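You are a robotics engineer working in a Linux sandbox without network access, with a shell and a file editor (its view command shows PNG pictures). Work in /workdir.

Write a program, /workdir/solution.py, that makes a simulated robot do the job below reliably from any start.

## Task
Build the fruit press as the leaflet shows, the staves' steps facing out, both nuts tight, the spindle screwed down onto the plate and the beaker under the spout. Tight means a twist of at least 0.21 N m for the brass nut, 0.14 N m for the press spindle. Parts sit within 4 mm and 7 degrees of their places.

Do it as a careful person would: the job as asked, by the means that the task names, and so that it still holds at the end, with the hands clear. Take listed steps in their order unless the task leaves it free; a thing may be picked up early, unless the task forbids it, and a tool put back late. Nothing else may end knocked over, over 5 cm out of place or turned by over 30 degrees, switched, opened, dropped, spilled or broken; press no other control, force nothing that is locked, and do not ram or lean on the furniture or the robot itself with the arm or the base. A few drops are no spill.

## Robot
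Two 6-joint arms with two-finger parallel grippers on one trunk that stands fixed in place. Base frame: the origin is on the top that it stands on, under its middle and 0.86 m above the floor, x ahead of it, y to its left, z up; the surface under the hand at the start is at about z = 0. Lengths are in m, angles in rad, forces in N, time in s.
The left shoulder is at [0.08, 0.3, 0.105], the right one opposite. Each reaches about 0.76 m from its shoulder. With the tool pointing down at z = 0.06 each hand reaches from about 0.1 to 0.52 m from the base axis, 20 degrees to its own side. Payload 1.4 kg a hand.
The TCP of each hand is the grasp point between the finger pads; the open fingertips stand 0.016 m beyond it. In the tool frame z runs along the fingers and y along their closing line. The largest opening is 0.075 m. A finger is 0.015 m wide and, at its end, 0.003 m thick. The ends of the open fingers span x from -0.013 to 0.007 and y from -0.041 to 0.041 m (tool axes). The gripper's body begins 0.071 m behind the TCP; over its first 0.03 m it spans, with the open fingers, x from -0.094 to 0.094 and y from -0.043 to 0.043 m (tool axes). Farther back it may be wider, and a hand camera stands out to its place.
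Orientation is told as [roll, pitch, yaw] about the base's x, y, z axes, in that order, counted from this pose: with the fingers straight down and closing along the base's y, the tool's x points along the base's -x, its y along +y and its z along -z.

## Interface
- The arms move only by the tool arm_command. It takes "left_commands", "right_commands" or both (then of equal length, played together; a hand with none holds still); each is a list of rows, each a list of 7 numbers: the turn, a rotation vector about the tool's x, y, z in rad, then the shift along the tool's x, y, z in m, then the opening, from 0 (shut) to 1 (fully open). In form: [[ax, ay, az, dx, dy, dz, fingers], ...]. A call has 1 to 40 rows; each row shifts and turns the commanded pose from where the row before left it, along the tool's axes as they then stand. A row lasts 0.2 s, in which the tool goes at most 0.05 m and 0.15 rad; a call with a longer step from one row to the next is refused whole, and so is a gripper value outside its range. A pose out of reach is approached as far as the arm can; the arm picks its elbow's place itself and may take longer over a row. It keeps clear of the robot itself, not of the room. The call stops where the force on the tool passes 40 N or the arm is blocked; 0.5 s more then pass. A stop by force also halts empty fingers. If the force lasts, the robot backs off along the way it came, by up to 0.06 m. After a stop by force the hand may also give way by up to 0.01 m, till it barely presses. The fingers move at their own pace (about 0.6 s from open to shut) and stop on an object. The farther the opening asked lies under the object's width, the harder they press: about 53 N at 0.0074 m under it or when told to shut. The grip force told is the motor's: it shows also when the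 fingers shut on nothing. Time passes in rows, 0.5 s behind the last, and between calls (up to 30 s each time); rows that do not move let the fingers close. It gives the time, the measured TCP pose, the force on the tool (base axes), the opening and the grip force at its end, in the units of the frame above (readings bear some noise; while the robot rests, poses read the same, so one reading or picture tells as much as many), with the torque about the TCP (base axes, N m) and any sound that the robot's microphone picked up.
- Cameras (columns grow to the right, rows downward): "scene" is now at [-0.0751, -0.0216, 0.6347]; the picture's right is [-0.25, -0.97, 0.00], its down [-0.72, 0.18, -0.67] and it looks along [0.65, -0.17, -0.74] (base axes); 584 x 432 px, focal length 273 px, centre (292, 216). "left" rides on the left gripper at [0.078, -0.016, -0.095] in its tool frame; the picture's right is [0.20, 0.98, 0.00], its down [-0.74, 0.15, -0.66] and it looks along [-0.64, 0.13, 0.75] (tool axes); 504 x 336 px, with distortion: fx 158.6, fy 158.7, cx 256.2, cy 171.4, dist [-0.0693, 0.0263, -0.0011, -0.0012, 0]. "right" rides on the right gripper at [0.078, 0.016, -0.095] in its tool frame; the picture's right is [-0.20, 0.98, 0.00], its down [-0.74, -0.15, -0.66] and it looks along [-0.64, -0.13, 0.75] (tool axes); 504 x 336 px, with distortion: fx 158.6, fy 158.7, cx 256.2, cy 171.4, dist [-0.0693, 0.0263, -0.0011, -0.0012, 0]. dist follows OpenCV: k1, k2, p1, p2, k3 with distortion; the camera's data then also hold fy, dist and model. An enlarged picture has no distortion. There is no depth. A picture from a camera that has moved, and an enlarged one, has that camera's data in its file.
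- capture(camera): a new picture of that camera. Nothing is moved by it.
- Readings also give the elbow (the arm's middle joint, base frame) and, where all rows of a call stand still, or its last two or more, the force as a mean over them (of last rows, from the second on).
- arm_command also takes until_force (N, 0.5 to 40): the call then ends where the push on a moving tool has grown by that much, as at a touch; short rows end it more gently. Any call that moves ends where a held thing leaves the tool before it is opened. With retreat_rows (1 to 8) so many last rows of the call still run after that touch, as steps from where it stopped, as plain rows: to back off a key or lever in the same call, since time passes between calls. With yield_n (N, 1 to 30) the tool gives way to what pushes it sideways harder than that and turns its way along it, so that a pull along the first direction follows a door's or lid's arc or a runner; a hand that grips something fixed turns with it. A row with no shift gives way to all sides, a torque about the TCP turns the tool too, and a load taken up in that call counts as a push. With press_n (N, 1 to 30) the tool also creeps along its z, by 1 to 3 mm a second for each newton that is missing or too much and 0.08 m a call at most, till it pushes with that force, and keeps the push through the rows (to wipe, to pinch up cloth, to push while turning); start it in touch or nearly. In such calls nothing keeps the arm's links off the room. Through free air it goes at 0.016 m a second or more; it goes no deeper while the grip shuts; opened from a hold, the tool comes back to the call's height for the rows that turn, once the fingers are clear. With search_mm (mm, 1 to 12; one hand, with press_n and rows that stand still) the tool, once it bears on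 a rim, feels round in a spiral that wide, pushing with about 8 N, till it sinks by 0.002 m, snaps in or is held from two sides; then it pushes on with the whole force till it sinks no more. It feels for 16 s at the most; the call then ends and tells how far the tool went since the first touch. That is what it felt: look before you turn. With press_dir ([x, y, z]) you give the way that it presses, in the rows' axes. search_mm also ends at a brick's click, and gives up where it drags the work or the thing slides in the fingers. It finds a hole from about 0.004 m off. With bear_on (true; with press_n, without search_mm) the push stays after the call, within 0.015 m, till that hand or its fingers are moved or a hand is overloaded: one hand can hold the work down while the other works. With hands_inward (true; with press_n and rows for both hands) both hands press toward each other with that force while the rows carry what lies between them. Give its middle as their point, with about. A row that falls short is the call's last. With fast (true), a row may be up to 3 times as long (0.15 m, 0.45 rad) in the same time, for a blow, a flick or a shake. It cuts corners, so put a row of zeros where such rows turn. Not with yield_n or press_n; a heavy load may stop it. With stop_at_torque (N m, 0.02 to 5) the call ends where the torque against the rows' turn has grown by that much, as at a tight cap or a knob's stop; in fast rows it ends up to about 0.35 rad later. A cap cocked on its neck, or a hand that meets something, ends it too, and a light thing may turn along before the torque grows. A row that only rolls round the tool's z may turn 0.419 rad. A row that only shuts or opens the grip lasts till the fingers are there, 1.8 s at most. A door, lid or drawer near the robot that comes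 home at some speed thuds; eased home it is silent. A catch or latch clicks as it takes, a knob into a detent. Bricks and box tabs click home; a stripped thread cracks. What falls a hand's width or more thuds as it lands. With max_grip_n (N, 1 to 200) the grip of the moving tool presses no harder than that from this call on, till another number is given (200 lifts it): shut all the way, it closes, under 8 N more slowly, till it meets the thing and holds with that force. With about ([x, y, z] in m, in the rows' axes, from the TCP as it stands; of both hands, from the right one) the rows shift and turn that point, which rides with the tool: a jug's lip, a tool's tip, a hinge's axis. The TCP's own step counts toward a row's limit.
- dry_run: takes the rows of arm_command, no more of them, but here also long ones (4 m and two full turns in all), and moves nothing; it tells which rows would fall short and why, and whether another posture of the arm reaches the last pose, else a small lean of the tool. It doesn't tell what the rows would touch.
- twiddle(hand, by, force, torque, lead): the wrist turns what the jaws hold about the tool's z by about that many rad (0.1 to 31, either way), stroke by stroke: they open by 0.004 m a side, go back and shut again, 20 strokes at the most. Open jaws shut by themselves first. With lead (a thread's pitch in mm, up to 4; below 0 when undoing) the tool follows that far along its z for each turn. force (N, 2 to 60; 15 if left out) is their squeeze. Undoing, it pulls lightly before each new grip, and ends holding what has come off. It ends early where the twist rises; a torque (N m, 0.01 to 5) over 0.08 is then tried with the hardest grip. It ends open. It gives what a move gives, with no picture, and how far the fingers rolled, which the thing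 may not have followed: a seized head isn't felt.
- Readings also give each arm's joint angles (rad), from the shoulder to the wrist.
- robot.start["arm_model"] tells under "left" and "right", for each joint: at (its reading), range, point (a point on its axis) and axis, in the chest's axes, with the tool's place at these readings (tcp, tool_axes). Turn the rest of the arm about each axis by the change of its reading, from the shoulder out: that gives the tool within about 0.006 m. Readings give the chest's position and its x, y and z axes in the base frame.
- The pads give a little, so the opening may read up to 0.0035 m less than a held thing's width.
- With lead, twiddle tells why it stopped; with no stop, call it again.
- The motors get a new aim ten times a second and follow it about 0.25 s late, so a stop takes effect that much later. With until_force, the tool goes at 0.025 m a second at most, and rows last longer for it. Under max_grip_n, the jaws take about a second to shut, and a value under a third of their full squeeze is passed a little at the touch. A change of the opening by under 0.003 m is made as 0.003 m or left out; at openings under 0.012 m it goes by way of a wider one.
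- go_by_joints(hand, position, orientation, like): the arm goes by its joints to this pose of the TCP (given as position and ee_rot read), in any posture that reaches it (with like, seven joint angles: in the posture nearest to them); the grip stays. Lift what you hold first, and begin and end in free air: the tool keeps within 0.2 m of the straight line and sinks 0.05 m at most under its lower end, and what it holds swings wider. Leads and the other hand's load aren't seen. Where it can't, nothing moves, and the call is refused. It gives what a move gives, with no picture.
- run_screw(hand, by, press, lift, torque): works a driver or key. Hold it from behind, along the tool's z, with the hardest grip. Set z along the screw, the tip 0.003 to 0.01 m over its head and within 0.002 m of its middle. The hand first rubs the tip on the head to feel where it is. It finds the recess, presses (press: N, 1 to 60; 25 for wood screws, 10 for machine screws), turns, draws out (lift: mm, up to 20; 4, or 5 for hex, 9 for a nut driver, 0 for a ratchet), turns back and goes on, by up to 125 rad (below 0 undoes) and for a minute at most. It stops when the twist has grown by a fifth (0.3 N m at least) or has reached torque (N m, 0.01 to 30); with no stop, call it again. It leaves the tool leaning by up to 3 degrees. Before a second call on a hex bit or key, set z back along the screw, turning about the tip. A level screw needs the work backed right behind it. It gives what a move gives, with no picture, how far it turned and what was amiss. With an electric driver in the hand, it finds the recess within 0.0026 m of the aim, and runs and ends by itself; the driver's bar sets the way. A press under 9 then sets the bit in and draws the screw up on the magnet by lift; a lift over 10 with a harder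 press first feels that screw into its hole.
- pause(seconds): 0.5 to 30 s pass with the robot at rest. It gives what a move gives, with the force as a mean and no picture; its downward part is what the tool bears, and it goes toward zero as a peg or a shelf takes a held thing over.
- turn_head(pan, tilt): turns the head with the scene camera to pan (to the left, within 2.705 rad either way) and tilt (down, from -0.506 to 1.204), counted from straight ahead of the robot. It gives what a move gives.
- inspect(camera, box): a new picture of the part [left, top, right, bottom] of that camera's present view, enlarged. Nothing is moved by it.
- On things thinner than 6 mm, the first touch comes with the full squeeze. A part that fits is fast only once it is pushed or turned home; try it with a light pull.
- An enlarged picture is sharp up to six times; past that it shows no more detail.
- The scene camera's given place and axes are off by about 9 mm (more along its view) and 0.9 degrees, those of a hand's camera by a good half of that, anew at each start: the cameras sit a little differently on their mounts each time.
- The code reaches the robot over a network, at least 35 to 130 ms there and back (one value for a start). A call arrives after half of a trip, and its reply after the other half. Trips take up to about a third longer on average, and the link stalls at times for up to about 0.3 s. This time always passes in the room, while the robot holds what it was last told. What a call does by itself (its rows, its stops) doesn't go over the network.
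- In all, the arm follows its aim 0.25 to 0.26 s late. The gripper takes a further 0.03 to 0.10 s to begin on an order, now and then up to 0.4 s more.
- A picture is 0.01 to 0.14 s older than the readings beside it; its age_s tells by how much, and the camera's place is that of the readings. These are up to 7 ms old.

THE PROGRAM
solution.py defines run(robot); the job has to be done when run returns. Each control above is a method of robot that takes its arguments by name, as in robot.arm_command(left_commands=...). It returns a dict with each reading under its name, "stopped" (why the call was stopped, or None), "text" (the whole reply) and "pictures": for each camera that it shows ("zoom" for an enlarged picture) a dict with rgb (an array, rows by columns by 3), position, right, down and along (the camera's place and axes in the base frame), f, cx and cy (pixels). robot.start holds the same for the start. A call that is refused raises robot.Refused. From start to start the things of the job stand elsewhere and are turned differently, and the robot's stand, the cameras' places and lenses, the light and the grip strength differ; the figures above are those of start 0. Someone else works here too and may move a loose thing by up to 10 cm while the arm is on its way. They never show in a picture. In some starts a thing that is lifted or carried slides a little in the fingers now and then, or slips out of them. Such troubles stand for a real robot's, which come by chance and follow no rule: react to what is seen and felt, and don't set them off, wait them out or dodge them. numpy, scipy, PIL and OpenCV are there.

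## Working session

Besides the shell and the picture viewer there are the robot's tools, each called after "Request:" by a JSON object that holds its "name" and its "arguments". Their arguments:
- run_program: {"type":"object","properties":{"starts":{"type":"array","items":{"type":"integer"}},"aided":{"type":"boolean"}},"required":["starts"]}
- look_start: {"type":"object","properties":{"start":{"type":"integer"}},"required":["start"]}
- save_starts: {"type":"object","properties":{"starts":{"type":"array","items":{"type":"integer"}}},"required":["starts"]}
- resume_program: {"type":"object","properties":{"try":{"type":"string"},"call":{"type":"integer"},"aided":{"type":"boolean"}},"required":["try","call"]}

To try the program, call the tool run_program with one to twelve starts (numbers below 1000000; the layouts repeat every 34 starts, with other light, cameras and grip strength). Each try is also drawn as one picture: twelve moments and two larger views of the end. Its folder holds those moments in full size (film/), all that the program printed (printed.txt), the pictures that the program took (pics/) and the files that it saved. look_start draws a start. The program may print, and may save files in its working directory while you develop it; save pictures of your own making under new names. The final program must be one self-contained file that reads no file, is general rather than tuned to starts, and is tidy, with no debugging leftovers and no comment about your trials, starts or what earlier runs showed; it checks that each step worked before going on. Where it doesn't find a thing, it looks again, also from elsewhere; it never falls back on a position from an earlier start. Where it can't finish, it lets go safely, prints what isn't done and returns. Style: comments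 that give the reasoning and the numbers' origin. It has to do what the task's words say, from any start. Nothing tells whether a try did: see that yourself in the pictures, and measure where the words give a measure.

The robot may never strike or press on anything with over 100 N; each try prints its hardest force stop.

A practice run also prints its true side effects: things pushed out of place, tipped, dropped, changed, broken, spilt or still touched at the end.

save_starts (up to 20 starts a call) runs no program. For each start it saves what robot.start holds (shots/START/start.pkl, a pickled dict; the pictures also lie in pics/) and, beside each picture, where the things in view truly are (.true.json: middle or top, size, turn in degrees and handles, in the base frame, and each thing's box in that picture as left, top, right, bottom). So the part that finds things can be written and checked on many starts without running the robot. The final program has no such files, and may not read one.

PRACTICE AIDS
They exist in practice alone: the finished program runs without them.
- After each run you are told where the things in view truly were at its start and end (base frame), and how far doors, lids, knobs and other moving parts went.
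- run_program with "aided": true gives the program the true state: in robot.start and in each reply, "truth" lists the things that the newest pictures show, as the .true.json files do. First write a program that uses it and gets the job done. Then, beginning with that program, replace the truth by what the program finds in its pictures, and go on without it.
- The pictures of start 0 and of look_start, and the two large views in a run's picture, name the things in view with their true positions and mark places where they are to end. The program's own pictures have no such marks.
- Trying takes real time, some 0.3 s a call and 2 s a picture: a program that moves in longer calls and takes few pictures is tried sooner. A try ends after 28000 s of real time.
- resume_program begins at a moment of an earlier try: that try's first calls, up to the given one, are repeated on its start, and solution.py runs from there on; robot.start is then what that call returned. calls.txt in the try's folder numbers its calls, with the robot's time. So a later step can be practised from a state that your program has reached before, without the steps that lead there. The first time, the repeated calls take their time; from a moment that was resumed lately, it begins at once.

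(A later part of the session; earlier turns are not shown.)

```bash
cd /workdir && cat src/d_view.py src/e_world.py
```

```text
# ---------------------------------------------------------------- pictures

def camera_pose(picture):
    u, _, v = np.linalg.svd(np.array([picture["right"], picture["down"], picture["along"]]).T)
    return pose(u @ v, picture["position"])


class View:
    """A picture without distortion, and the edges in it."""

    def __init__(self, picture, camera):
        self.camera = camera
        self.rgb = np.asarray(picture["rgb"], np.float32)
        self.smooth = cv2.GaussianBlur(self.rgb, (0, 0), 0.6)
        self.f = float(picture["f"])
        self.centre = np.array([picture["cx"], picture["cy"]]) - 0.5
        self.size = np.array(self.rgb.shape[1::-1])
        self.maps = {}

    def pixels(self, points):
        """Pixels of points given in the camera's axes."""
        return points[..., :2] / np.maximum(points[..., 2:], 0.01) * self.f + self.centre

    def holds(self, points, border=4):
        uv = self.pixels(points)
        return (points[..., 2] > 0.02) & ((uv > border) & (uv < self.size - 1 - border)).all(-1)

    def colours(self, uv):
        uv = uv.astype(np.float32)
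        return cv2.remap(self.smooth, uv[..., 0], uv[..., 1], cv2.INTER_LINEAR, borderMode=cv2.BORDER_REPLICATE)

    def crossings(self, uv, normal, reach):
        """Offsets and strengths (0 to 1) of the edges that cross each point's normal."""
        steps = np.arange(-reach - 1, reach + 1.01, 0.5)
        line = uv[:, None] + steps[:, None] * normal[:, None]
        along = normal[:, None, ::-1] * [1, -1]
        left, middle, right = (self.colours(line + k * along) for k in (-1.5, 0, 1.5))
        profile = (left + middle + right) / 3
        slope = norm(profile[:, 2:] - profile[:, :-2], axis=2)
        a, b, c = slope[:, :-2], slope[:, 1:-1], slope[:, 2:]
        # An edge counts only where it runs roughly the model's way.
        peak = (b > a) & (b >= c) & (norm(right - left, axis=2)[:, 2:-2] / 3 < 0.5 * b + 1.5)
        offset = steps[2:-2] + 0.25 * (a - c) / np.minimum(a - 2 * b + c, -1e-6) * peak
        contrast = b / (profile[:, 2:-2].mean(2) + 40)
        strength = np.clip((contrast - 0.02) / 0.08, 0, 1) * peak
        # The cameras' sharpening leaves a faint echo beside each strong edge.
        return offset, strength * (b > 0.45 * cv2.dilate(b, np.ones((1, 13), np.uint8)))

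    def agreement(self, level):
        """For twelve directions: how clearly such an edge lies near, in the picture halved level times."""
        if level not in self.maps:
            small = self.rgb
            for _ in range(level):
                small = cv2.pyrDown(small)
            soft = cv2.GaussianBlur(small, (0, 0), 0.5 if level else 0.8)
            gx, gy = (cv2.Scharr(soft, cv2.CV_32F, *d) / 32 for d in ((1, 0), (0, 1)))
            xx, xy, yy = (gx * gx).sum(2), (gx * gy).sum(2), (gy * gy).sum(2)
            slope, block = np.sqrt(xx + yy), np.ones((3, 3), np.uint8)
            ridge = (slope / (cv2.dilate(slope, block) + 1e-6)) ** 2
            strength = np.clip((slope / (soft.mean(2) + 40) - 0.015) / 0.08, 0, 1) * ridge
            angle = np.arctan2(2 * xy, xx - yy)
            maps = [strength * np.exp(5 * (np.cos(angle - np.float32(k * np.pi / 6)) - 1)) for k in range(12)]
            maps = np.array([cv2.GaussianBlur(cv2.dilate(m, block), (0, 0), 0.9) for m in maps])
            # Clutter has edges of all directions, and should not count for any.
            self.maps[level] = maps - maps.mean(0)
        return self.maps[level]

    def match(self, uv, along, slack):
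        """Agreement with edge points at these pixels, which may be off by slack pixels; 0 outside."""
        level = int(np.clip(np.rint(np.log2(slack / 2)), 0, 4))
        maps = self.agreement(level)
        k = np.rint(np.arctan2(along[..., 1], along[..., 0]) * (12 / np.pi) + 6).astype(int) % 12
        u, v = np.moveaxis(np.rint(uv / 2 ** level).astype(int), -1, 0)
        cu, cv = u.clip(0, maps.shape[2] - 1), v.clip(0, maps.shape[1] - 1)
        return maps[k, cv, cu] * ((u == cu) & (v == cv))


class Outline:
    """The edge points of one shape that a view should show, in the camera's axes."""

    def __init__(self, view, shape, T, blockers, apart=2.2, whole=False):
        """T and the poses of blockers, a list of (shape, pose), are in the camera's axes too."""
        local = shape.outline(inv(T)[:3, 3])
        points = apply(T, local)
        keep = np.flatnonzero(view.holds(points) | whole)
        for other, place in blockers:
            if len(keep):
                back = inv(place)
                keep = keep[~other.hides(apply(back, points[keep]), back[:3, 3])]
        uv = view.pixels(points[keep])
        piece = (view.pixels(points[keep] + 0.01 * shape.edges[keep, 3:6] @ T[:3, :3].T) - uv) * 100
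        length, normal = norm(piece, axis=1), unit(piece)[:, ::-1] * [1, -1]
        clear = length > 0.2
        if apart and len(keep) > 1:
            # Two edges that run side by side within a few pixels blur into one: leave them out.
            i, j = cKDTree(uv).query_pairs(apart + 0.5 * np.percentile(length, 90), output_type="ndarray").T
            across = abs(((uv[i] - uv[j]) * unit(normal[i] + normal[j] * np.sign(
                (normal[i] * normal[j]).sum(1))[:, None])).sum(1))
            beside = np.sqrt(np.maximum(((uv[i] - uv[j]) ** 2).sum(1) - across ** 2, 0)) < 0.3 * (length[i] + length[j])
            crowded = beside & (across > 0.3) & (across < apart) & (abs((normal[i] * normal[j]).sum(1)) > 0.9)
            clear[i[crowded]] = clear[j[crowded]] = False
        self.index = keep[clear]
        self.local, self.points = local[self.index], points[self.index]
        self.uv, self.normal = uv[clear], normal[clear]
        self.weight = np.minimum(length[clear] / 4, 1)
        self.along = unit(shape.edges[self.index, 3:6])
        self.view, self.pose = view, T
        self.zoom = view.f / np.median(self.points[:, 2]) if len(self.index) else 0.0

    def scores(self, poses, slack, most=100):
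        """Mean agreement with the picture for each of many poses, allowing for slack in m."""
        share = np.cumsum(self.weight)
        some = np.searchsorted(share, (np.arange(most) + 0.5) / most * share[-1])
        turns = np.swapaxes(poses[:, :3, :3], 1, 2).astype(np.float32)
        points = self.local[some].astype(np.float32) @ turns + poses[:, None, :3, 3].astype(np.float32)
        along = self.along[some].astype(np.float32) @ turns
        along = along[..., :2] * points[..., 2:] - points[..., :2] * along[..., 2:]
        return self.view.match(self.view.pixels(points), along, slack * self.zoom).mean(1)

    def gradient(self, points):
        """Pixels along the normals for each metre that the points move."""
        z = points[:, 2:]
        return np.c_[self.normal, -(self.normal * points[:, :2] / z).sum(1)] * self.view.f / z

    def jacobian(self, T):
        """The same for a nudge of the shape's pose T."""
        points = apply(T, self.local)
        g = self.gradient(points)
        return np.c_[np.cross(points - T[:3, 3], g), g]

    def blur(self):
        """Pixels by which a well placed outline may miss an edge: from the picture or from the model."""
        return np.hypot(0.7, 0.4 * MM * self.zoom)

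    def measure(self, reach):
        self.offset, self.strength = self.view.crossings(self.uv, self.normal, reach)

    def misses(self, T, scale):
        """Pixels from each point to the likeliest edge, and how far to trust that (0 to 1)."""
        moved = ((self.view.pixels(apply(T, self.local)) - self.uv) * self.normal).sum(1)
        miss = self.offset - moved[:, None]
        trust = self.strength / (1 + (miss / scale) ** 2) ** 2
        rows, best = np.arange(len(miss)), trust.argmax(1)
        return miss[rows, best], trust[rows, best]


# ---------------------------------------------------------------- what is known, and how surely

ROUND = 24  # a round thing is planned for in steps of 15 degrees


def spread(turn_degrees, shift_mm):
    """Standard deviations of a nudge; each of the two is one number or three."""
    return np.r_[np.broadcast_to(turn_degrees, 3) * DEG, np.broadcast_to(shift_mm, 3) * MM]


def carried(J, lever):
    """The Jacobian of a nudge, moved to a point that rides along at that lever."""
    return np.r_[J[:3], J[3:] + np.cross(J[:3].T, lever).T]


def both(R):
    return np.kron(np.eye(2), R)


class Belief:
    """A Kalman filter over the errors of the arms and cameras and over the poses of the things."""

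    def __init__(self):
        self.frames = []
        self.P = np.zeros((0, 0))
        self.rng = np.random.default_rng(0)

    def add(self, frame, sigma):
        frame.where = slice(len(self.P), len(self.P) + len(sigma))
        self.frames.append(frame)
        self.P = np.pad(self.P, (0, len(sigma)))
        self.P[frame.where, frame.where] = np.diag(np.square(sigma))

    def move(self, step):
        for frame in self.frames:
            frame.move(step[frame.where])

    def saved(self):
        return self.P.copy(), [(frame.value, frame.parent) for frame in self.frames]

    def restore(self, saved):
        self.P = saved[0].copy()
        for frame, state in zip(self.frames, saved[1]):
            frame.value, frame.parent = state

    def tell(self, A, miss, sigma):
        """Take in that A times the state is off by miss, give or take sigma."""
        gain = self.P @ A.T @ inv(A @ self.P @ A.T + np.diag(np.square(sigma)))
        self.move(gain @ miss)
        self.P -= gain @ A @ self.P

    def sights(self, views, things, apart=2.2):
        """Outline, Jacobian and thing for each thing that a view shows enough of."""
        solids = [solid for frame in self.frames for solid in frame.solids()]
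        middles = np.array([apply(T, shape.middle()) for shape, T in solids])
        radii = np.array([shape.radius() for shape, _ in solids])
        sights = []
        for view in views:
            back = inv(view.camera.pose)
            for thing in things:
                middle, radius = apply(back @ thing.pose, thing.shape.middle()), thing.shape.radius()
                if middle[2] > 2 * radius and not view.holds(middle, -2 * radius * view.f / middle[2]):
                    continue
                between = Balls(np.c_[apply(back, middles), radii + radius]).crossed(middle[None], np.zeros(3))[0]
                blockers = [(solids[i][0], back @ solids[i][1]) for i in np.flatnonzero(between)]
                outline = Outline(view, thing.shape, back @ thing.pose, blockers, apart)
                if outline.weight.sum() > 3:
                    sights.append((outline, thing.jacobian_from(view.camera), thing))
        return sights

    def doubt(self, outline, A):
        """How far, in m, the outline may be off across its edges."""
        J = outline.jacobian(outline.pose)
        return np.sqrt(((J @ (A @ self.P @ A.T)) * J).sum(1).mean()) / outline.zoom

    def hunt(self, sights):
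        """Try thousands of likely states, ever closer round the best; gives the step to that one."""
        A = max(sights, key=lambda s: s[0].weight.sum() * self.doubt(s[0], s[1]))[1]
        root = np.linalg.cholesky(A @ self.P @ A.T + 1e-14 * np.eye(6))
        steps = self.P @ A.T @ inv(root).T
        weights = np.sqrt([outline.weight.sum() for outline, _, _ in sights])
        weights /= weights.sum()
        slack = 0.8 * weights @ [self.doubt(outline, A) for outline, A, _ in sights]
        tries = self.rng.normal(size=(1500, 6)) * self.rng.uniform(0.3, 1.6, (1500, 1))
        for width in (0.4, 0.28, 0.18, 0.1, 0.06, 0.0):
            score = -0.003 * (tries ** 2).sum(1)
            for (outline, A, _), weight in zip(sights, weights):
                poses = nudged(outline.pose, tries @ (A @ steps).T)
                score += weight * outline.scores(poses, max(slack, 0.5 * MM), int(160 * weight) + 5)
            best = tries[np.argsort(-score)[:30]]
            tries = np.r_[best, np.repeat(best, 20, 0) + width * self.rng.normal(size=(600, 6))]
            slack *= 0.62
        return steps @ best[:5].mean(0) if best[:5].std(0).max() < 0.5 else steps @ best[0]

    def fit(self, views, things, faith=1.0):
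        """Lay the things' outlines onto the views' edges. Gives, for each thing that shows, the
        share of its outline that has an edge under it and the length of that outline.
        With a faith under 1 the result is only a first guess, and most of the doubt stays."""
        sights = self.sights(views, things)
        if not sights:
            return {}
        doubt = np.average([self.doubt(o, A) for o, A, _ in sights], weights=[o.weight.sum() for o, _, _ in sights])
        total = np.zeros(len(self.P))
        if doubt > 0.8 * MM:
            total = self.hunt(self.sights(views, things, 0))
            self.move(total)
        for _ in range(4):
            sights = self.sights(views, things) if total.any() else sights
            step, after, support = self.refine(sights, total, faith)
            self.move(step)
            total += step
            if all(abs(o.jacobian(o.pose) @ (A @ step)).mean() < o.blur() for o, A, _ in sights):
                break
        self.P = (after + after.T) / 2
        return {thing: (found / length, length) for thing, (found, length) in support.items()}

    def refine(self, sights, so_far, faith):
        """Robust least squares, ever stricter about which edges count."""
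        used = np.flatnonzero(sum(abs(A).sum(0) for _, A, _ in sights))
        cross, step = self.P[:, used], np.zeros(len(self.P))
        for outline, _, _ in sights:
            outline.measure(int(8 * outline.blur() + 1))
        for scale in (3.5, 3.0, 2.4, 1.8, 1.4, 1.1, 1.0):
            H, pull, support = np.zeros((len(used),) * 2), np.zeros(len(used)), {}
            for outline, A, thing in sights:
                T = nudged(outline.pose, A @ step)
                miss, trust = outline.misses(T, scale * outline.blur())
                w = trust * outline.weight
                support[thing] = support.get(thing, 0) + np.array([w.sum(), outline.weight.sum()])
                # Neighbouring points share their errors, so a whole outline counts as a few dozen.
                w = w / (1 + w.sum() / 30) / (0.5 * scale * outline.blur() * thing.roughness) ** 2
                J = outline.jacobian(T)
                H += A[:, used].T @ (J.T @ (J * w[:, None])) @ A[:, used]
                pull += A[:, used].T @ (J.T @ (w * miss))
            pull += H @ (so_far + step)[used]
            step = cross @ np.linalg.solve(np.eye(len(H)) + H @ cross[used], pull) - so_far
        return step, self.P - cross @ np.linalg.solve(np.eye(len(H)) / faith + H @ cross[used], H @ cross.T), support


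class Frame:
    """An uncertain pose in the axes of a parent, which is another frame or, if None, the base."""

    def __init__(self, belief, parent, local, sigma):
        self.belief, self.parent, self.value = belief, parent, local
        belief.add(self, sigma)

    @property
    def pose(self):
        return self.parent.pose @ self.value if self.parent else self.value

    def move(self, step):
        self.value = nudged(self.value, step)

    def solids(self):
        return []

    def jacobian(self):
        if not self.parent:
            J, axes = np.zeros((6, len(self.belief.P))), np.eye(3)
        else:
            axes = self.parent.pose[:3, :3]
            J = carried(self.parent.jacobian(), axes @ self.value[:3, 3])
        J[:, self.where] = both(axes)
        return J

    def jacobian_from(self, other):
        """How this frame is nudged, as seen from the other, when the state changes."""
        if not other:
            return self.jacobian()
        T = other.pose
        return both(T[:3, :3].T) @ (self.jacobian() - carried(other.jacobian(), self.pose[:3, 3] - T[:3, 3]))

    def loosen(self, sigma, axes=np.eye(3), pivot=None):
        """It may have moved by so much about and along axes through a pivot, all in the base frame."""
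        R = both(axes) if pivot is None else carried(both(axes), self.pose[:3, 3] - pivot)
        R = both(self.parent.pose[:3, :3].T) @ R if self.parent else R
        self.belief.P[self.where, self.where] += R @ np.diag(np.square(sigma)) @ R.T

    def put(self, parent, local, sigma, axes=np.eye(3)):
        self.parent, self.value = parent, local
        self.belief.P[self.where] = self.belief.P[:, self.where] = 0
        self.loosen(sigma, axes)

    def hand_to(self, parent):
        """From now on it rides with that parent."""
        F = np.eye(len(self.belief.P))
        F[self.where] = self.jacobian_from(parent)
        self.belief.P = F @ self.belief.P @ F.T
        self.parent, self.value = parent, inv(parent.pose) @ self.pose if parent else self.pose


class Thing(Frame):
    """A thing that looks the same in so many turns about its upright; roughness is that of its model."""

    def __init__(self, belief, name, shape, turns=1, roughness=1.0):
        super().__init__(belief, None, np.eye(4), np.zeros(6))
        self.name, self.shape, self.roughness = name, shape, roughness
        self.round, self.alike = turns == ROUND, rot_z(np.arange(turns) * 2 * np.pi / turns)
        self.found = False
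        self.down = -UP

    def move(self, step):
        spin = self.value[:3, 2] * (self.value[:3, 2] @ step[:3]) * self.round
        super().move(step - np.r_[spin, 0, 0, 0])

    def put(self, parent, local, sigma, axes=np.eye(3)):
        super().put(parent, local, sigma, axes)
        self.found = True

    def solids(self):
        return [(self.shape, self.pose)] if self.found else []

    def corners(self):
        return apply(self.pose, self.shape.corners())


# A joint truly stands at its reading plus an offset, a sag for each N m of weight on it, its
# backlash (taken up by the weight, or else by the last move) and some play that changes as it moves.
# The arm's foot may be tilted. The sizes come from fitting this model to pictures of the stand.
OFFSET = np.array([1.2, 1.0, 1.4, 1.8, 1.8, 1.8]) * DEG
SAG, SAG_SPREAD = np.array([0, 0.04, 0.03, 0.33, 0.65, 0]) * DEG, np.array([0, 0.02, 0.03, 0.12, 0.25, 0]) * DEG
LOADED_SLACK, TRAILING_SLACK = np.array([[0, 0.15, 0.15, 0.15, 0.07, 0], [0.15, 0.02, 0.02, 0.02, 0.04, 0.04]]) * DEG
PLAY = np.array([0.08, 0.06, 0.06, 0.09, 0.12, 0.15]) * DEG
FOOT, FOOT_SPREAD = spread((0, -1, 0), 0), spread((0.4, 0.6, 0), 3)
# The parts' masses in kg and the motors' stiffness in N m a rad, both from how far a laden arm droops.
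MASSES = {"sieve": 0.28, "beam": 0.38, "hoop": 0.15, "spindle": 0.1}
STIFFNESS = np.array([160.0, 160.0, 160.0, 10.0, 10.0, 10.0])


class Arm(Frame):
    """The frame of a tool as it truly lies. Postures are true joint angles unless called readings."""

    def __init__(self, belief, hand, start):
        self.foot = Frame(belief, None, nudged(shift(*shoulder(hand)), FOOT), FOOT_SPREAD)
        super().__init__(belief, None, np.r_[np.zeros(6), SAG, np.zeros(6)], np.r_[OFFSET, SAG_SPREAD, PLAY])
        self.hand, self.readings, self.slack = hand, read_joints(start, hand), np.zeros(6)
        self.mount = inv(forward(hand, self.readings)) @ camera_pose(start["pictures"][hand])
        self.camera = Frame(belief, self, self.mount, spread(0.6, 4.5))
        self.fingers = {side: Thing(belief, "finger", finger_shape(side)) for side in (1, -1)}
        self.palm, self.held = palm_shape(), None
        self.read(start)
        self.aim, self.opening = read_pose(start, hand), self.width
        self.barred = np.full((1, 6), 9.0)

    def read(self, reply):
        self.moved_to(read_joints(reply, self.hand))
        self.width = reply[self.hand + "_width"]
        for side, finger in self.fingers.items():
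            finger.put(self, shift(y=side * self.width / 2), spread(0.01, (0.05, 0.3, 0.05)), self.pose[:3, :3])

    def moved_to(self, readings):
        kept = np.exp(-norm(readings - self.readings) / 0.25)
        play, P = slice(self.where.stop - 6, self.where.stop), self.belief.P
        P[play] *= kept
        P[:, play] *= kept
        P[play, play] += np.diag(PLAY ** 2) * (1 - kept ** 2)
        self.value = np.r_[self.value[:12], self.value[12:] * kept]
        self.slack = self.slack_after(readings - self.readings)
        self.readings, self.torques = readings, self.weight_on_joints(readings)

    def slack_after(self, turns):
        return np.clip(self.slack - turns, -TRAILING_SLACK, TRAILING_SLACK)

    def weight_on_joints(self, readings):
        return gravity_torques(self.hand, readings, MASSES.get(self.held.name, 0) if self.held else 0)

    def strain(self, times):
        """A touch or a load bends the joints unseen, by so many times their play."""
        play = slice(self.where.stop - 6, self.where.stop)
        self.belief.P[play, play] += np.diag((times * PLAY) ** 2)

    def error(self, torques):
        return (self.value[:6] + self.value[6:12] * torques + self.value[12:]
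                + self.slack + LOADED_SLACK * np.tanh(torques / 0.03))

    def readings_at(self, postures):
        return postures - self.error(self.weight_on_joints(postures - self.error(self.torques)))

    def aims_at(self, postures):
        """The commands under which the arm, drooping with its load, comes to these postures."""
        droop = (self.weight_on_joints(postures) - gravity_torques(self.hand, postures)) / STIFFNESS
        return forward(self.hand, self.readings_at(postures) - droop)

    def posture_for(self, tools):
        return inverse(self.hand, shift(*shoulder(self.hand)) @ inv(self.foot.pose) @ tools)

    def frames_at(self, postures):
        return links(self.hand, postures, self.foot.pose)

    @property
    def posture(self):
        return self.readings + self.error(self.torques)

    @property
    def frames(self):
        return remembered_links(self.hand, tuple(self.posture), tuple(self.foot.pose.flat))

    @property
    def pose(self):
        return self.frames[6]

    def move(self, step):
        self.value = self.value + step

    def jacobian(self):
        J = carried(self.foot.jacobian(), (self.pose - self.foot.pose)[:3, 3])
        by_joint = arm_jacobian(self.hand, self.frames)
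        J[:, self.where] = np.c_[by_joint, by_joint * self.torques, by_joint]
        return J

    def solids(self):
        motor = moved_balls(self.pose, BODY_BALLS[BODY_BALLS[:, 3] > 0.03])
        return [(self.palm, self.pose), (ball_shape(np.r_[arm_balls(self.frames), motor]), np.eye(4))]


@functools.lru_cache(16)
def remembered_links(hand, q, foot):
    return links(hand, q, np.reshape(foot, (4, 4)))


def ball_shape(balls):
    shape = Shape()
    shape.solids.append(Balls(balls))
    return shape
```

```bash
cd /workdir && cat src/f_bench.py src/g_motion.py
```

```text
# ---------------------------------------------------------------- finding the things

# The ways in which a part can rest: which of its directions points down, and after how many
# degrees about the upright it looks the same again (0: always). The spindle leans on knob and tip.
UPRIGHT = (0, 0, -1)
RESTS = {"stave": [(UPRIGHT, 360), ((1, 0, 0), 360), ((-1, 0, 0), 360), ((0, 1, 0), 360), ((0, -1, 0), 360)],
         "hoop": [(UPRIGHT, 180)],
         "sieve": [(UPRIGHT, 0), ((1, 0, 0), 360)],
         "plate": [(UPRIGHT, 0), ((0.67, 0, 0.74), 360)],
         "beam": [(UPRIGHT, 180), ((1, 0, 0), 360)],
         "nut": [(UPRIGHT, 0), ((1, 0, 0), 180)],
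         "spindle": [((0.84, 0.485, -0.243), 360), ((0, 0, 1), 60)],
         "beaker": [(UPRIGHT, 0), ((1, 0, 0), 360)]}
# An outline that lies on its thing has an edge under 0.5 to 0.9 of its length, a misplaced one under 0.3.
SEEN, WELL_SEEN = 0.35, 0.58
LEANS = np.array([(0, 0)] + [polar(np.tan(a * DEG), d) for a in (4, 8, 12, 16, 21, 27) for d in range(0, 360, 20)])


def level(turn_degrees, shift_mm):
    """The spread of a thing that stands flat on something known."""
    return spread((0, 0, turn_degrees), (shift_mm, shift_mm, 0))


def resting(down):
    """The turn that makes this direction of a part point down."""
    down = unit(np.array(down, float))
    return pose(turn(unit(np.cross(down, -UP) + [1e-9, 0, 0]) * np.arccos(-down[2])))


class Bench:
    """The things on the bench and the cameras that see them."""

    def __init__(self, robot):
        self.robot, self.belief = robot, Belief()
        belief = self.belief
        self.arms = {hand: Arm(belief, hand, robot.start) for hand in SIDE}
        self.head = Frame(belief, None, camera_pose(robot.start["pictures"]["scene"]), np.zeros(6))
        self.cameras = {"scene": self.head, **{hand: arm.camera for hand, arm in self.arms.items()}}
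        self.stand = Thing(belief, "stand", stand_shape())
        self.mats = [Thing(belief, "mat", mat_shape(side), 1, 2.5) for side in SIDE]
        stave, nut = stave_shape(), nut_shape()
        self.staves = [Thing(belief, "stave", stave) for _ in range(10)]
        self.hoop = Thing(belief, "hoop", hoop_shape(), 2)
        self.sieve = Thing(belief, "sieve", sieve_shape(), ROUND)
        self.plate = Thing(belief, "plate", plate_shape(), ROUND)
        self.beam = Thing(belief, "beam", beam_shape(), 2)
        self.nuts = [Thing(belief, "nut", nut, ROUND, 1.3) for _ in range(2)]
        self.spindle = Thing(belief, "spindle", spindle_shape(), 6, 1.5)
        self.beaker = Thing(belief, "beaker", beaker_shape(), ROUND)
        self.parts = [*self.staves, self.hoop, self.sieve, self.plate, self.beam, self.beaker, self.spindle, *self.nuts]
        self.fixed = [self.stand, *self.mats]

    def heights(self, without):
        """A map of the highest solid over each square of 2 mm, from x = 0 and y = -0.8 m on."""
        top = np.zeros((800, 400), np.float32)
        layers = [(apply(thing.pose, solid.corners), solid) for thing in self.fixed + self.parts
                  if thing.found and thing is not without and not isinstance(thing.parent, Arm)
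                  for solid in thing.shape.solids]
        for corners, solid in sorted(layers, key=lambda layer: layer[0][:, 2].max()):
            outline = cv2.convexHull(np.rint((corners[:, :2] + [0, 0.8]) / (2 * MM)).astype(np.int32))
            cv2.drawContours(top, [outline], 0, float(corners[:, 2].max()), 2 if solid.bore > 0.02 else -1)
        return lambda p: top[np.rint(p[..., 1] / (2 * MM) + 400).astype(int).clip(0, 799),
                             np.rint(p[..., 0] / (2 * MM)).astype(int).clip(0, 399)]

    @staticmethod
    def settled(thing, poses, height_at):
        """The poses let down onto what is under them, leaning so that their middle lies lowest."""
        middle = thing.shape.middle()
        low = thing.shape.edges[thing.shape.edges[:, 6] == 0, :3] - middle
        low = low[np.argsort(low @ poses[0, 2, :3], kind="stable")[:len(low) // 4]]
        low = low[::1 + len(low) // 30] @ np.swapaxes(poses[:, :3, :3], 1, 2)
        centres = poses[:, :3, :] @ np.r_[middle, 1]
        ground = height_at(low + centres[:, None])
        needed = ((ground - low[..., 2])[..., None] - low[..., :2] @ LEANS.T).max(1)
        lean = LEANS[(needed + 0.002 * norm(LEANS, axis=1)).argmin(1)] * (np.ptp(ground, axis=1) > MM)[:, None]
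        centres[:, 2] = needed.min(1)
        return pose(turn(np.c_[lean[:, 1], -lean[:, 0], 0 * lean[:, 0]]) @ poses[:, :3, :3], centres) @ shift(*-middle)

    def candidates(self, thing, views, rests, low, high, step, height_at, yaws=None):
        """The poses between low and high at which the views show most of the thing's outline."""
        middle, radius = thing.shape.middle(), thing.shape.radius()
        grid = np.mgrid[low[0]:high[0]:step, low[1]:high[1]:step, 0:1].reshape(3, -1).T
        grid[:, 2] = height_at(grid)
        scored = []
        for down, period in rests:
            lying = resting(down) @ shift(*-middle)
            places = grid - UP * min(apply(lying, solid.corners)[:, 2].min() for solid in thing.shape.solids)
            count = int(period * DEG * radius / (2 * step)) + 1
            for view in views:
                back = inv(view.camera.pose)
                here = places[view.holds(apply(back, places))]
                for yaw in (np.arange(count) * period * DEG / count if yaws is None else yaws) if len(here) else ():
                    turned = rot_z(yaw) @ lying
                    central = back @ shift(*here.mean(0)) @ turned
                    outline = Outline(view, thing.shape, central, [(thing.shape, central)], 0, whole=True)
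                    poses = pose(central[:3, :3], apply(back, here + turned[:3, 3]))
                    poses = poses[np.argsort(-outline.scores(poses, 0.7 * step, 17))[:len(poses) // 12 + 5]]
                    score = outline.scores(poses, 0.7 * step)
                    scored += [(score[i], view.camera.pose @ poses[i]) for i in np.argsort(-score)[:40]]
        best = []
        for _, T in sorted(scored, key=lambda pair: -pair[0])[:600]:
            if len(best) < 8 and all(abs(apply(T, thing.shape.corners()) - apply(B, thing.shape.corners())).max()
                                     > 0.6 * radius for B in best):
                best.append(T)
        return best

    def best_fit(self, thing, views, guesses, faith=1.0):
        """Keep the guess, a pose with its spread, that fits best; gives how well."""
        before, best = self.belief.saved(), (0.0, self.belief.saved())
        for T, sigma in guesses:
            thing.put(None, T, sigma)
            support, length = self.belief.fit(views, [thing], faith).get(thing, (0, 0))
            if support * length / (length + 5) > best[0] and self.has_room(thing):
                best = support * length / (length + 5), self.belief.saved()
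            self.belief.restore(before)
        thing.found = best[0] > SEEN
        self.belief.restore(best[1] if thing.found else before)
        return best[0]

    def has_room(self, thing):
        """False where it would lie inside another thing, or is that thing itself."""
        points = apply(thing.pose, thing.shape.edges[:, :3] * 0.9 + 0.1 * thing.shape.middle())
        others = [(other.shape, other.pose) for other in self.fixed + self.parts if other.found and other is not thing]
        return np.mean(clearance(np.c_[points, 0 * points[:, 0]][:, None], others, MM) < -0.4 * MM) < 0.45

    def search(self, thing, views, low, high, rests):
        """Find a loose part anywhere between the corners low and high."""
        thing.found = False
        height_at, rng = self.heights(thing), self.belief.rng
        step, middle = np.clip(thing.shape.radius() / 10, 3 * MM, 5 * MM), thing.shape.middle()
        guesses = []
        for T in self.candidates(thing, views, rests, low, high, step, height_at):
            T = T @ shift(*middle)
            view = max(views, key=lambda v: -norm(v.pixels((inv(v.camera.pose) @ T)[:3, 3]) - v.size / 2))
            back = inv(view.camera.pose)
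            for sigma, slack in ((spread((0, 0, 6), 5), 2 * MM), (spread((0, 0, 2), 1.5), MM)):
                level = nudged(T, rng.normal(size=(250, 6)) * sigma)
                poses = back @ self.settled(thing, level @ shift(*-middle), height_at)
                score = Outline(view, thing.shape, poses[0], [(thing.shape, poses[0])], 0, whole=True).scores(poses, slack)
                T = level[score.argmax()]
            rest = view.camera.pose @ poses[score.argmax()]
            flat = abs(rest[2, :3] - T[2, :3]).max() < 0.01
            guesses.append((score.max(), rest, spread((2, 2, 4), (3, 3, 1)) if flat else spread(5, 3)))
        guesses.sort(key=lambda guess: -guess[0])
        return self.best_fit(thing, views, [guess[1:] for guess in guesses[:3] if guess[0] > 0.7 * guesses[0][0]])

    def find_stand(self, view):
        guesses = self.candidates(self.stand, [view], [(UPRIGHT, 0)], (0.2, -0.35), (0.6, 0.35), 7 * MM,
                                  lambda p: 0, np.arange(-30, 31, 5) * DEG)
        return self.best_fit(self.stand, [view], [(T, level(4, 30)) for T in guesses[:3]], 0.005) > SEEN

    def find_mats(self, views):
        """The mats lie side by side with the stand between them; the staves stand between rails."""
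        stand, (left, right), fit = self.stand, self.mats, self.belief.fit
        fit(views, [stand], 0.02)
        left.put(stand, shift(0.05, 0.272), spread((0, 0, 2), (25, 6, 0)), stand.pose[:3, :3])
        left.hand_to(None)
        for i, stave in enumerate(self.staves):
            stave.put(left, shift((i // 5 - 0.5) * 0.067, (2 - i % 5) * 0.052, MAT_TOP * MM), level(1, 0.6))
        for faith in (0.001, 0.02):
            fit(views, [left, *self.staves], faith)
        right.put(left, shift(0, -0.544), level(0.3, 6))
        self.beam.put(right, shift(0.0335, 0, 0.022), level(0.5, 1))
        self.hoop.put(left, shift(-0.1465, 0.04, 0.02), level(2, 1.5))
        for faith in (0.001, 0.02):
            fit(views, [right, self.beam], faith)
        fit(views, [self.hoop], 0.02)
        return fit(views, [thing for thing in self.fixed + self.parts if thing.found])


# ---------------------------------------------------------------- moving

FULL_WIDTH = 0.075
# Leaning back, clear of the other arm and of the head's view, with the hand's camera facing the stand.
PARK = np.array([-0.1, -0.9, 2.0, 1.15, 1.2, 0.0])


def between(A, B, stride=0.048):
    """Poses on the straight way from A to B, as many as the limits on a row ask for."""
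    d = gap(A, B)
    count = int(max(norm(d[:3]) / 0.148, norm(d[3:]) / stride)) + 1
    return list(nudged(A, d * np.arange(1, count + 1)[:, None] / count))


def freedom(q):
    """Distance in rad from the joints' ends and from where the arm is hard to steer: with two of
    the wrist's axes in line, or with the wrist over the arm's foot."""
    lift, fore, pitch = np.moveaxis(np.cumsum(q[..., 1:4], -1), -1, 0)
    out = UPPER_ARM * np.sin(lift) + FOREARM[0] * np.cos(fore) + FOREARM[2] * np.sin(fore) + WRIST * np.sin(pitch)
    return np.minimum(joint_room(q), np.nan_to_num(np.minimum(1.38 - abs(q[..., 4] - np.pi / 2), (out - 0.02) / 0.2)))


class Motion(Bench):
    def __init__(self, robot):
        super().__init__(robot)
        self.surroundings, self.trunk = surroundings_shape(), trunk_shape()
        self.reply = robot.start

    def take_in(self, reply):
        self.reply = reply
        for arm in self.arms.values():
            arm.read(reply)

    def other(self, arm):
        return next(a for a in self.arms.values() if a is not arm)

    @staticmethod
    def rows(arm, aims):
        """Rows that command these poses in turn, where a number sets the opening; and how they end."""
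        rows, T, opening = [], arm.aim, arm.opening
        for aim in aims:
            if np.ndim(aim) == 0:
                opening, aim = float(aim), T
            for goal in between(T, aim):
                step, T = inv(T) @ goal, goal
                rows.append(np.r_[turn_of(step[:3, :3]), step[:3, 3], min(opening / FULL_WIDTH, 1)].round(9).tolist())
        return rows, T, opening

    def send(self, arm, aims, **options):
        rows, arm.aim, arm.opening = self.rows(arm, aims)
        for i in range(0, len(rows), 40):
            self.take_in(self.robot.arm_command(**{arm.hand + "_commands": rows[i:i + 40]}, **options))
            stop = self.reply["stopped"] or ("out of reach" if "out of reach" in self.reply["text"] else None)
            if stop:
                arm.aim = read_pose(self.reply, arm.hand)
                raise Stopped("the %s arm was stopped: %s" % (arm.hand, stop))

    def would_fall_short(self, arm, aims):
        rows = self.rows(arm, aims)[0][:40]
        return self.robot.dry_run(**{arm.hand + "_commands": rows})["text"]

    @staticmethod
    def paced(arm, corners):
        """Aims that go straight in joint space from corner to corner, easing in and out of each."""
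        aims = []
        for a, b in zip(corners, corners[1:]):
            T = forward(arm.hand, np.linspace(a, b, 21))
            rows = [max(norm(d[:3]) / 0.135, norm(d[3:]) / 0.04, abs(b - a).max() / 20 / 0.18)
                    for d in map(gap, T, T[1:])]
            rows = np.r_[0, np.cumsum(rows)]
            pace = np.cumsum([0.4] + [1] * int(rows[-1] + 0.3) + [0.5, 0.15])
            share = np.interp(pace / pace[-1] * rows[-1], rows, np.linspace(0, 1, 21))
            aims += list(arm.aims_at(a + share[:, None] * (b - a)))
        return aims

    def obstacles(self, arm, without=(), parked=False):
        """All that the arm must keep off. The robot swerves on its own where the hands come close,
        so the other hand is given a wide berth."""
        other = self.other(arm)
        frames = other.frames_at(PARK) if parked else other.frames
        balls = np.r_[arm_balls(frames), moved_balls(frames[6], np.array([[0, 0, -0.07, 0.1]]))] + [0, 0, 0, 0.02]
        return ([(thing.shape, thing.pose) for thing in self.fixed + self.parts
                 if thing.found and thing is not arm.held and thing not in without]
                + [(self.surroundings, self.mats[0].pose), (self.trunk, np.eye(4)), (ball_shape(balls), np.eye(4))])

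    def room(self, arm, postures, width, obstacles, reach, laden=False):
        """For each posture the gap between the obstacles and the arm, with its load if laden."""
        frames, balls = arm.frames_at(postures), hand_balls(arm.hand, width)
        if laden and arm.held:
            balls = np.r_[balls, moved_balls(arm.held.value, arm.held.shape.skin())]
        return clearance(np.concatenate([moved_balls(frames[6], balls), arm_balls(frames)[:, 1:]], 1), obstacles, reach)

    def route(self, arm, goal, margin):
        """Corners of a way in joint space that keeps the margin, except close to its two ends."""
        obstacles, rng = self.obstacles(arm), self.belief.rng
        ends, width = np.array([arm.posture, goal]), max(arm.width, arm.opening)
        at_ends = self.room(arm, ends, width, obstacles, margin, True) - 1.5 * MM

        def length(a, b):
            return norm((b - a) * [0.45, 0.4, 0.35, 0.25, 0.2, 0.1], axis=-1)

        def free(a, b):
            way = np.linspace(a, b, int(length(a, b) / 0.012) + 3)
            needed = np.minimum((at_ends + 0.15 * length(ends, way[:, None])).min(1), margin)
            return all((self.room(arm, way[k::3], width, obstacles, margin, True) >= needed[k::3]).all()
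                       for k in (1, 2, 0))

        if free(*ends):
            return list(ends)
        trees = [[[ends[0]]], [[ends[1]]]]
        for k in range(500):
            branch = trees[k % 2][rng.integers(len(trees[k % 2]))]
            corner = branch[-1] + rng.uniform(0, 0.7) ** 2 * (ends[1 - k % 2] - branch[-1])
            corner += rng.uniform(0, 0.35) * np.array([0, -0.6, -0.4, 0.1, 0, 0]) + rng.normal(size=6) * min(0.01 * k, 0.3)
            if freedom(corner) > 0.05 and free(branch[-1], corner):
                trees[k % 2].append(branch + [corner])
                rest = min(trees[1 - k % 2], key=lambda other: length(other[-1], corner))
                if free(corner, rest[-1]):
                    way = (branch + [corner] + rest[::-1])[::-1 if k % 2 else 1]
                    for i in range(len(way) - 2, 0, -1):
                        if free(way[i - 1], way[i + 1]):
                            del way[i]
                    return way
        raise Trouble("the %s arm finds no clear way" % arm.hand)

    def rise(self, arm):
        """Go straight up until hand and load are clear, or as far toward that as the arm can."""
        tools = pose(place=UP * np.arange(0, 0.1, 0.01)[:, None]) @ arm.pose
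        postures = arm.posture_for(tools)
        postures = postures[np.minimum.accumulate(joint_room(arm.readings_at(postures))) > 0.01]
        if len(postures) > 1:
            best = self.room(arm, postures, arm.width, self.obstacles(arm), 7 * MM, True).argmax()
            if best:
                self.slide(arm, tools[best])

    def travel(self, arm, posture, margin=0.018):
        if np.isnan(posture).any():
            raise Trouble("the %s arm is too short" % arm.hand)
        self.rise(arm)
        if abs(posture - arm.posture).max() < 0.02:
            return
        try:
            corners = self.route(arm, posture, margin)
            aims = self.paced(arm, corners)
            self.would_fall_short(arm, aims)
            arm.moved_to(arm.readings_at(corners[-2]))
            self.send(arm, aims)
        except Trouble:
            arm.barred = np.r_[arm.barred, [posture]]
            raise

    def park(self, arm):
        if abs(arm.posture - PARK).max() > 0.1:
            self.travel(arm, PARK, 0.025)

    @staticmethod
    def miss(arm, tool, point=np.eye(4)):
        """The nudge, at a point given as a pose in the tool's axes, that takes the tool to that pose."""
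        return gap(arm.pose @ point, tool @ point)

    def aimed(self, arm, tool, point=np.eye(4), gain=1.0):
        """The command that takes the tool there. It keeps the lead by which the present command
        overcomes the joints' friction."""
        posture = arm.posture_for(nudged(arm.pose @ point, gain * self.miss(arm, tool, point)) @ inv(point))
        if np.isnan(posture).any():
            raise Trouble("the %s arm is too short" % arm.hand)
        readings = arm.readings_at(posture)
        # A joint that turns back first has to cross its backlash.
        readings -= arm.slack_after(3 * (readings - arm.readings)) - arm.slack
        step = gap(forward(arm.hand, arm.readings) @ point, forward(arm.hand, readings) @ point)
        return nudged(arm.aim @ point, step) @ inv(point)

    def slide(self, arm, tool, point=np.eye(4), stride=0.015, gain=1.0):
        """Go straight to a nearby pose of the tool."""
        self.send(arm, between(arm.aim, self.aimed(arm, tool, point, gain), stride))

    def settle(self, arm, tool, point, tolerance):
        """Correct until the point is within tolerance of its goal, sideways. The joints stick and
        then jump, so each round makes up only a part of the miss."""
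        for _ in range(7):
            miss = self.miss(arm, tool, point)
            if norm(miss[3:5]) < tolerance and abs(miss[5]) < 1.5 * MM and norm(miss[:3]) < 1.3 * DEG:
                return
            self.slide(arm, tool, point, gain=np.array([0.5, 0.5, 0.5, 0.8, 0.8, 0.6]))

    def sink(self, arm, step, point, stride, swing=0.0):
        """Command a step down, then circle up to swing wide; gives by how much the point stayed behind.
        The joints give way with about 0.35 N a mm, which keeps the push light."""
        goal = step @ arm.pose
        aim = self.aimed(arm, goal, point)
        circling = [shift(*polar(swing * k / 18, 60 * k)) @ aim for k in (*range(7, 19), 0)]
        self.send(arm, between(arm.aim, aim, stride) + (circling if swing else []))
        behind = -self.miss(arm, goal, point)[5]
        if behind > 4 * MM:
            self.send(arm, [shift(z=(arm.pose - goal)[2, 3] - MM) @ aim])
        return behind
```

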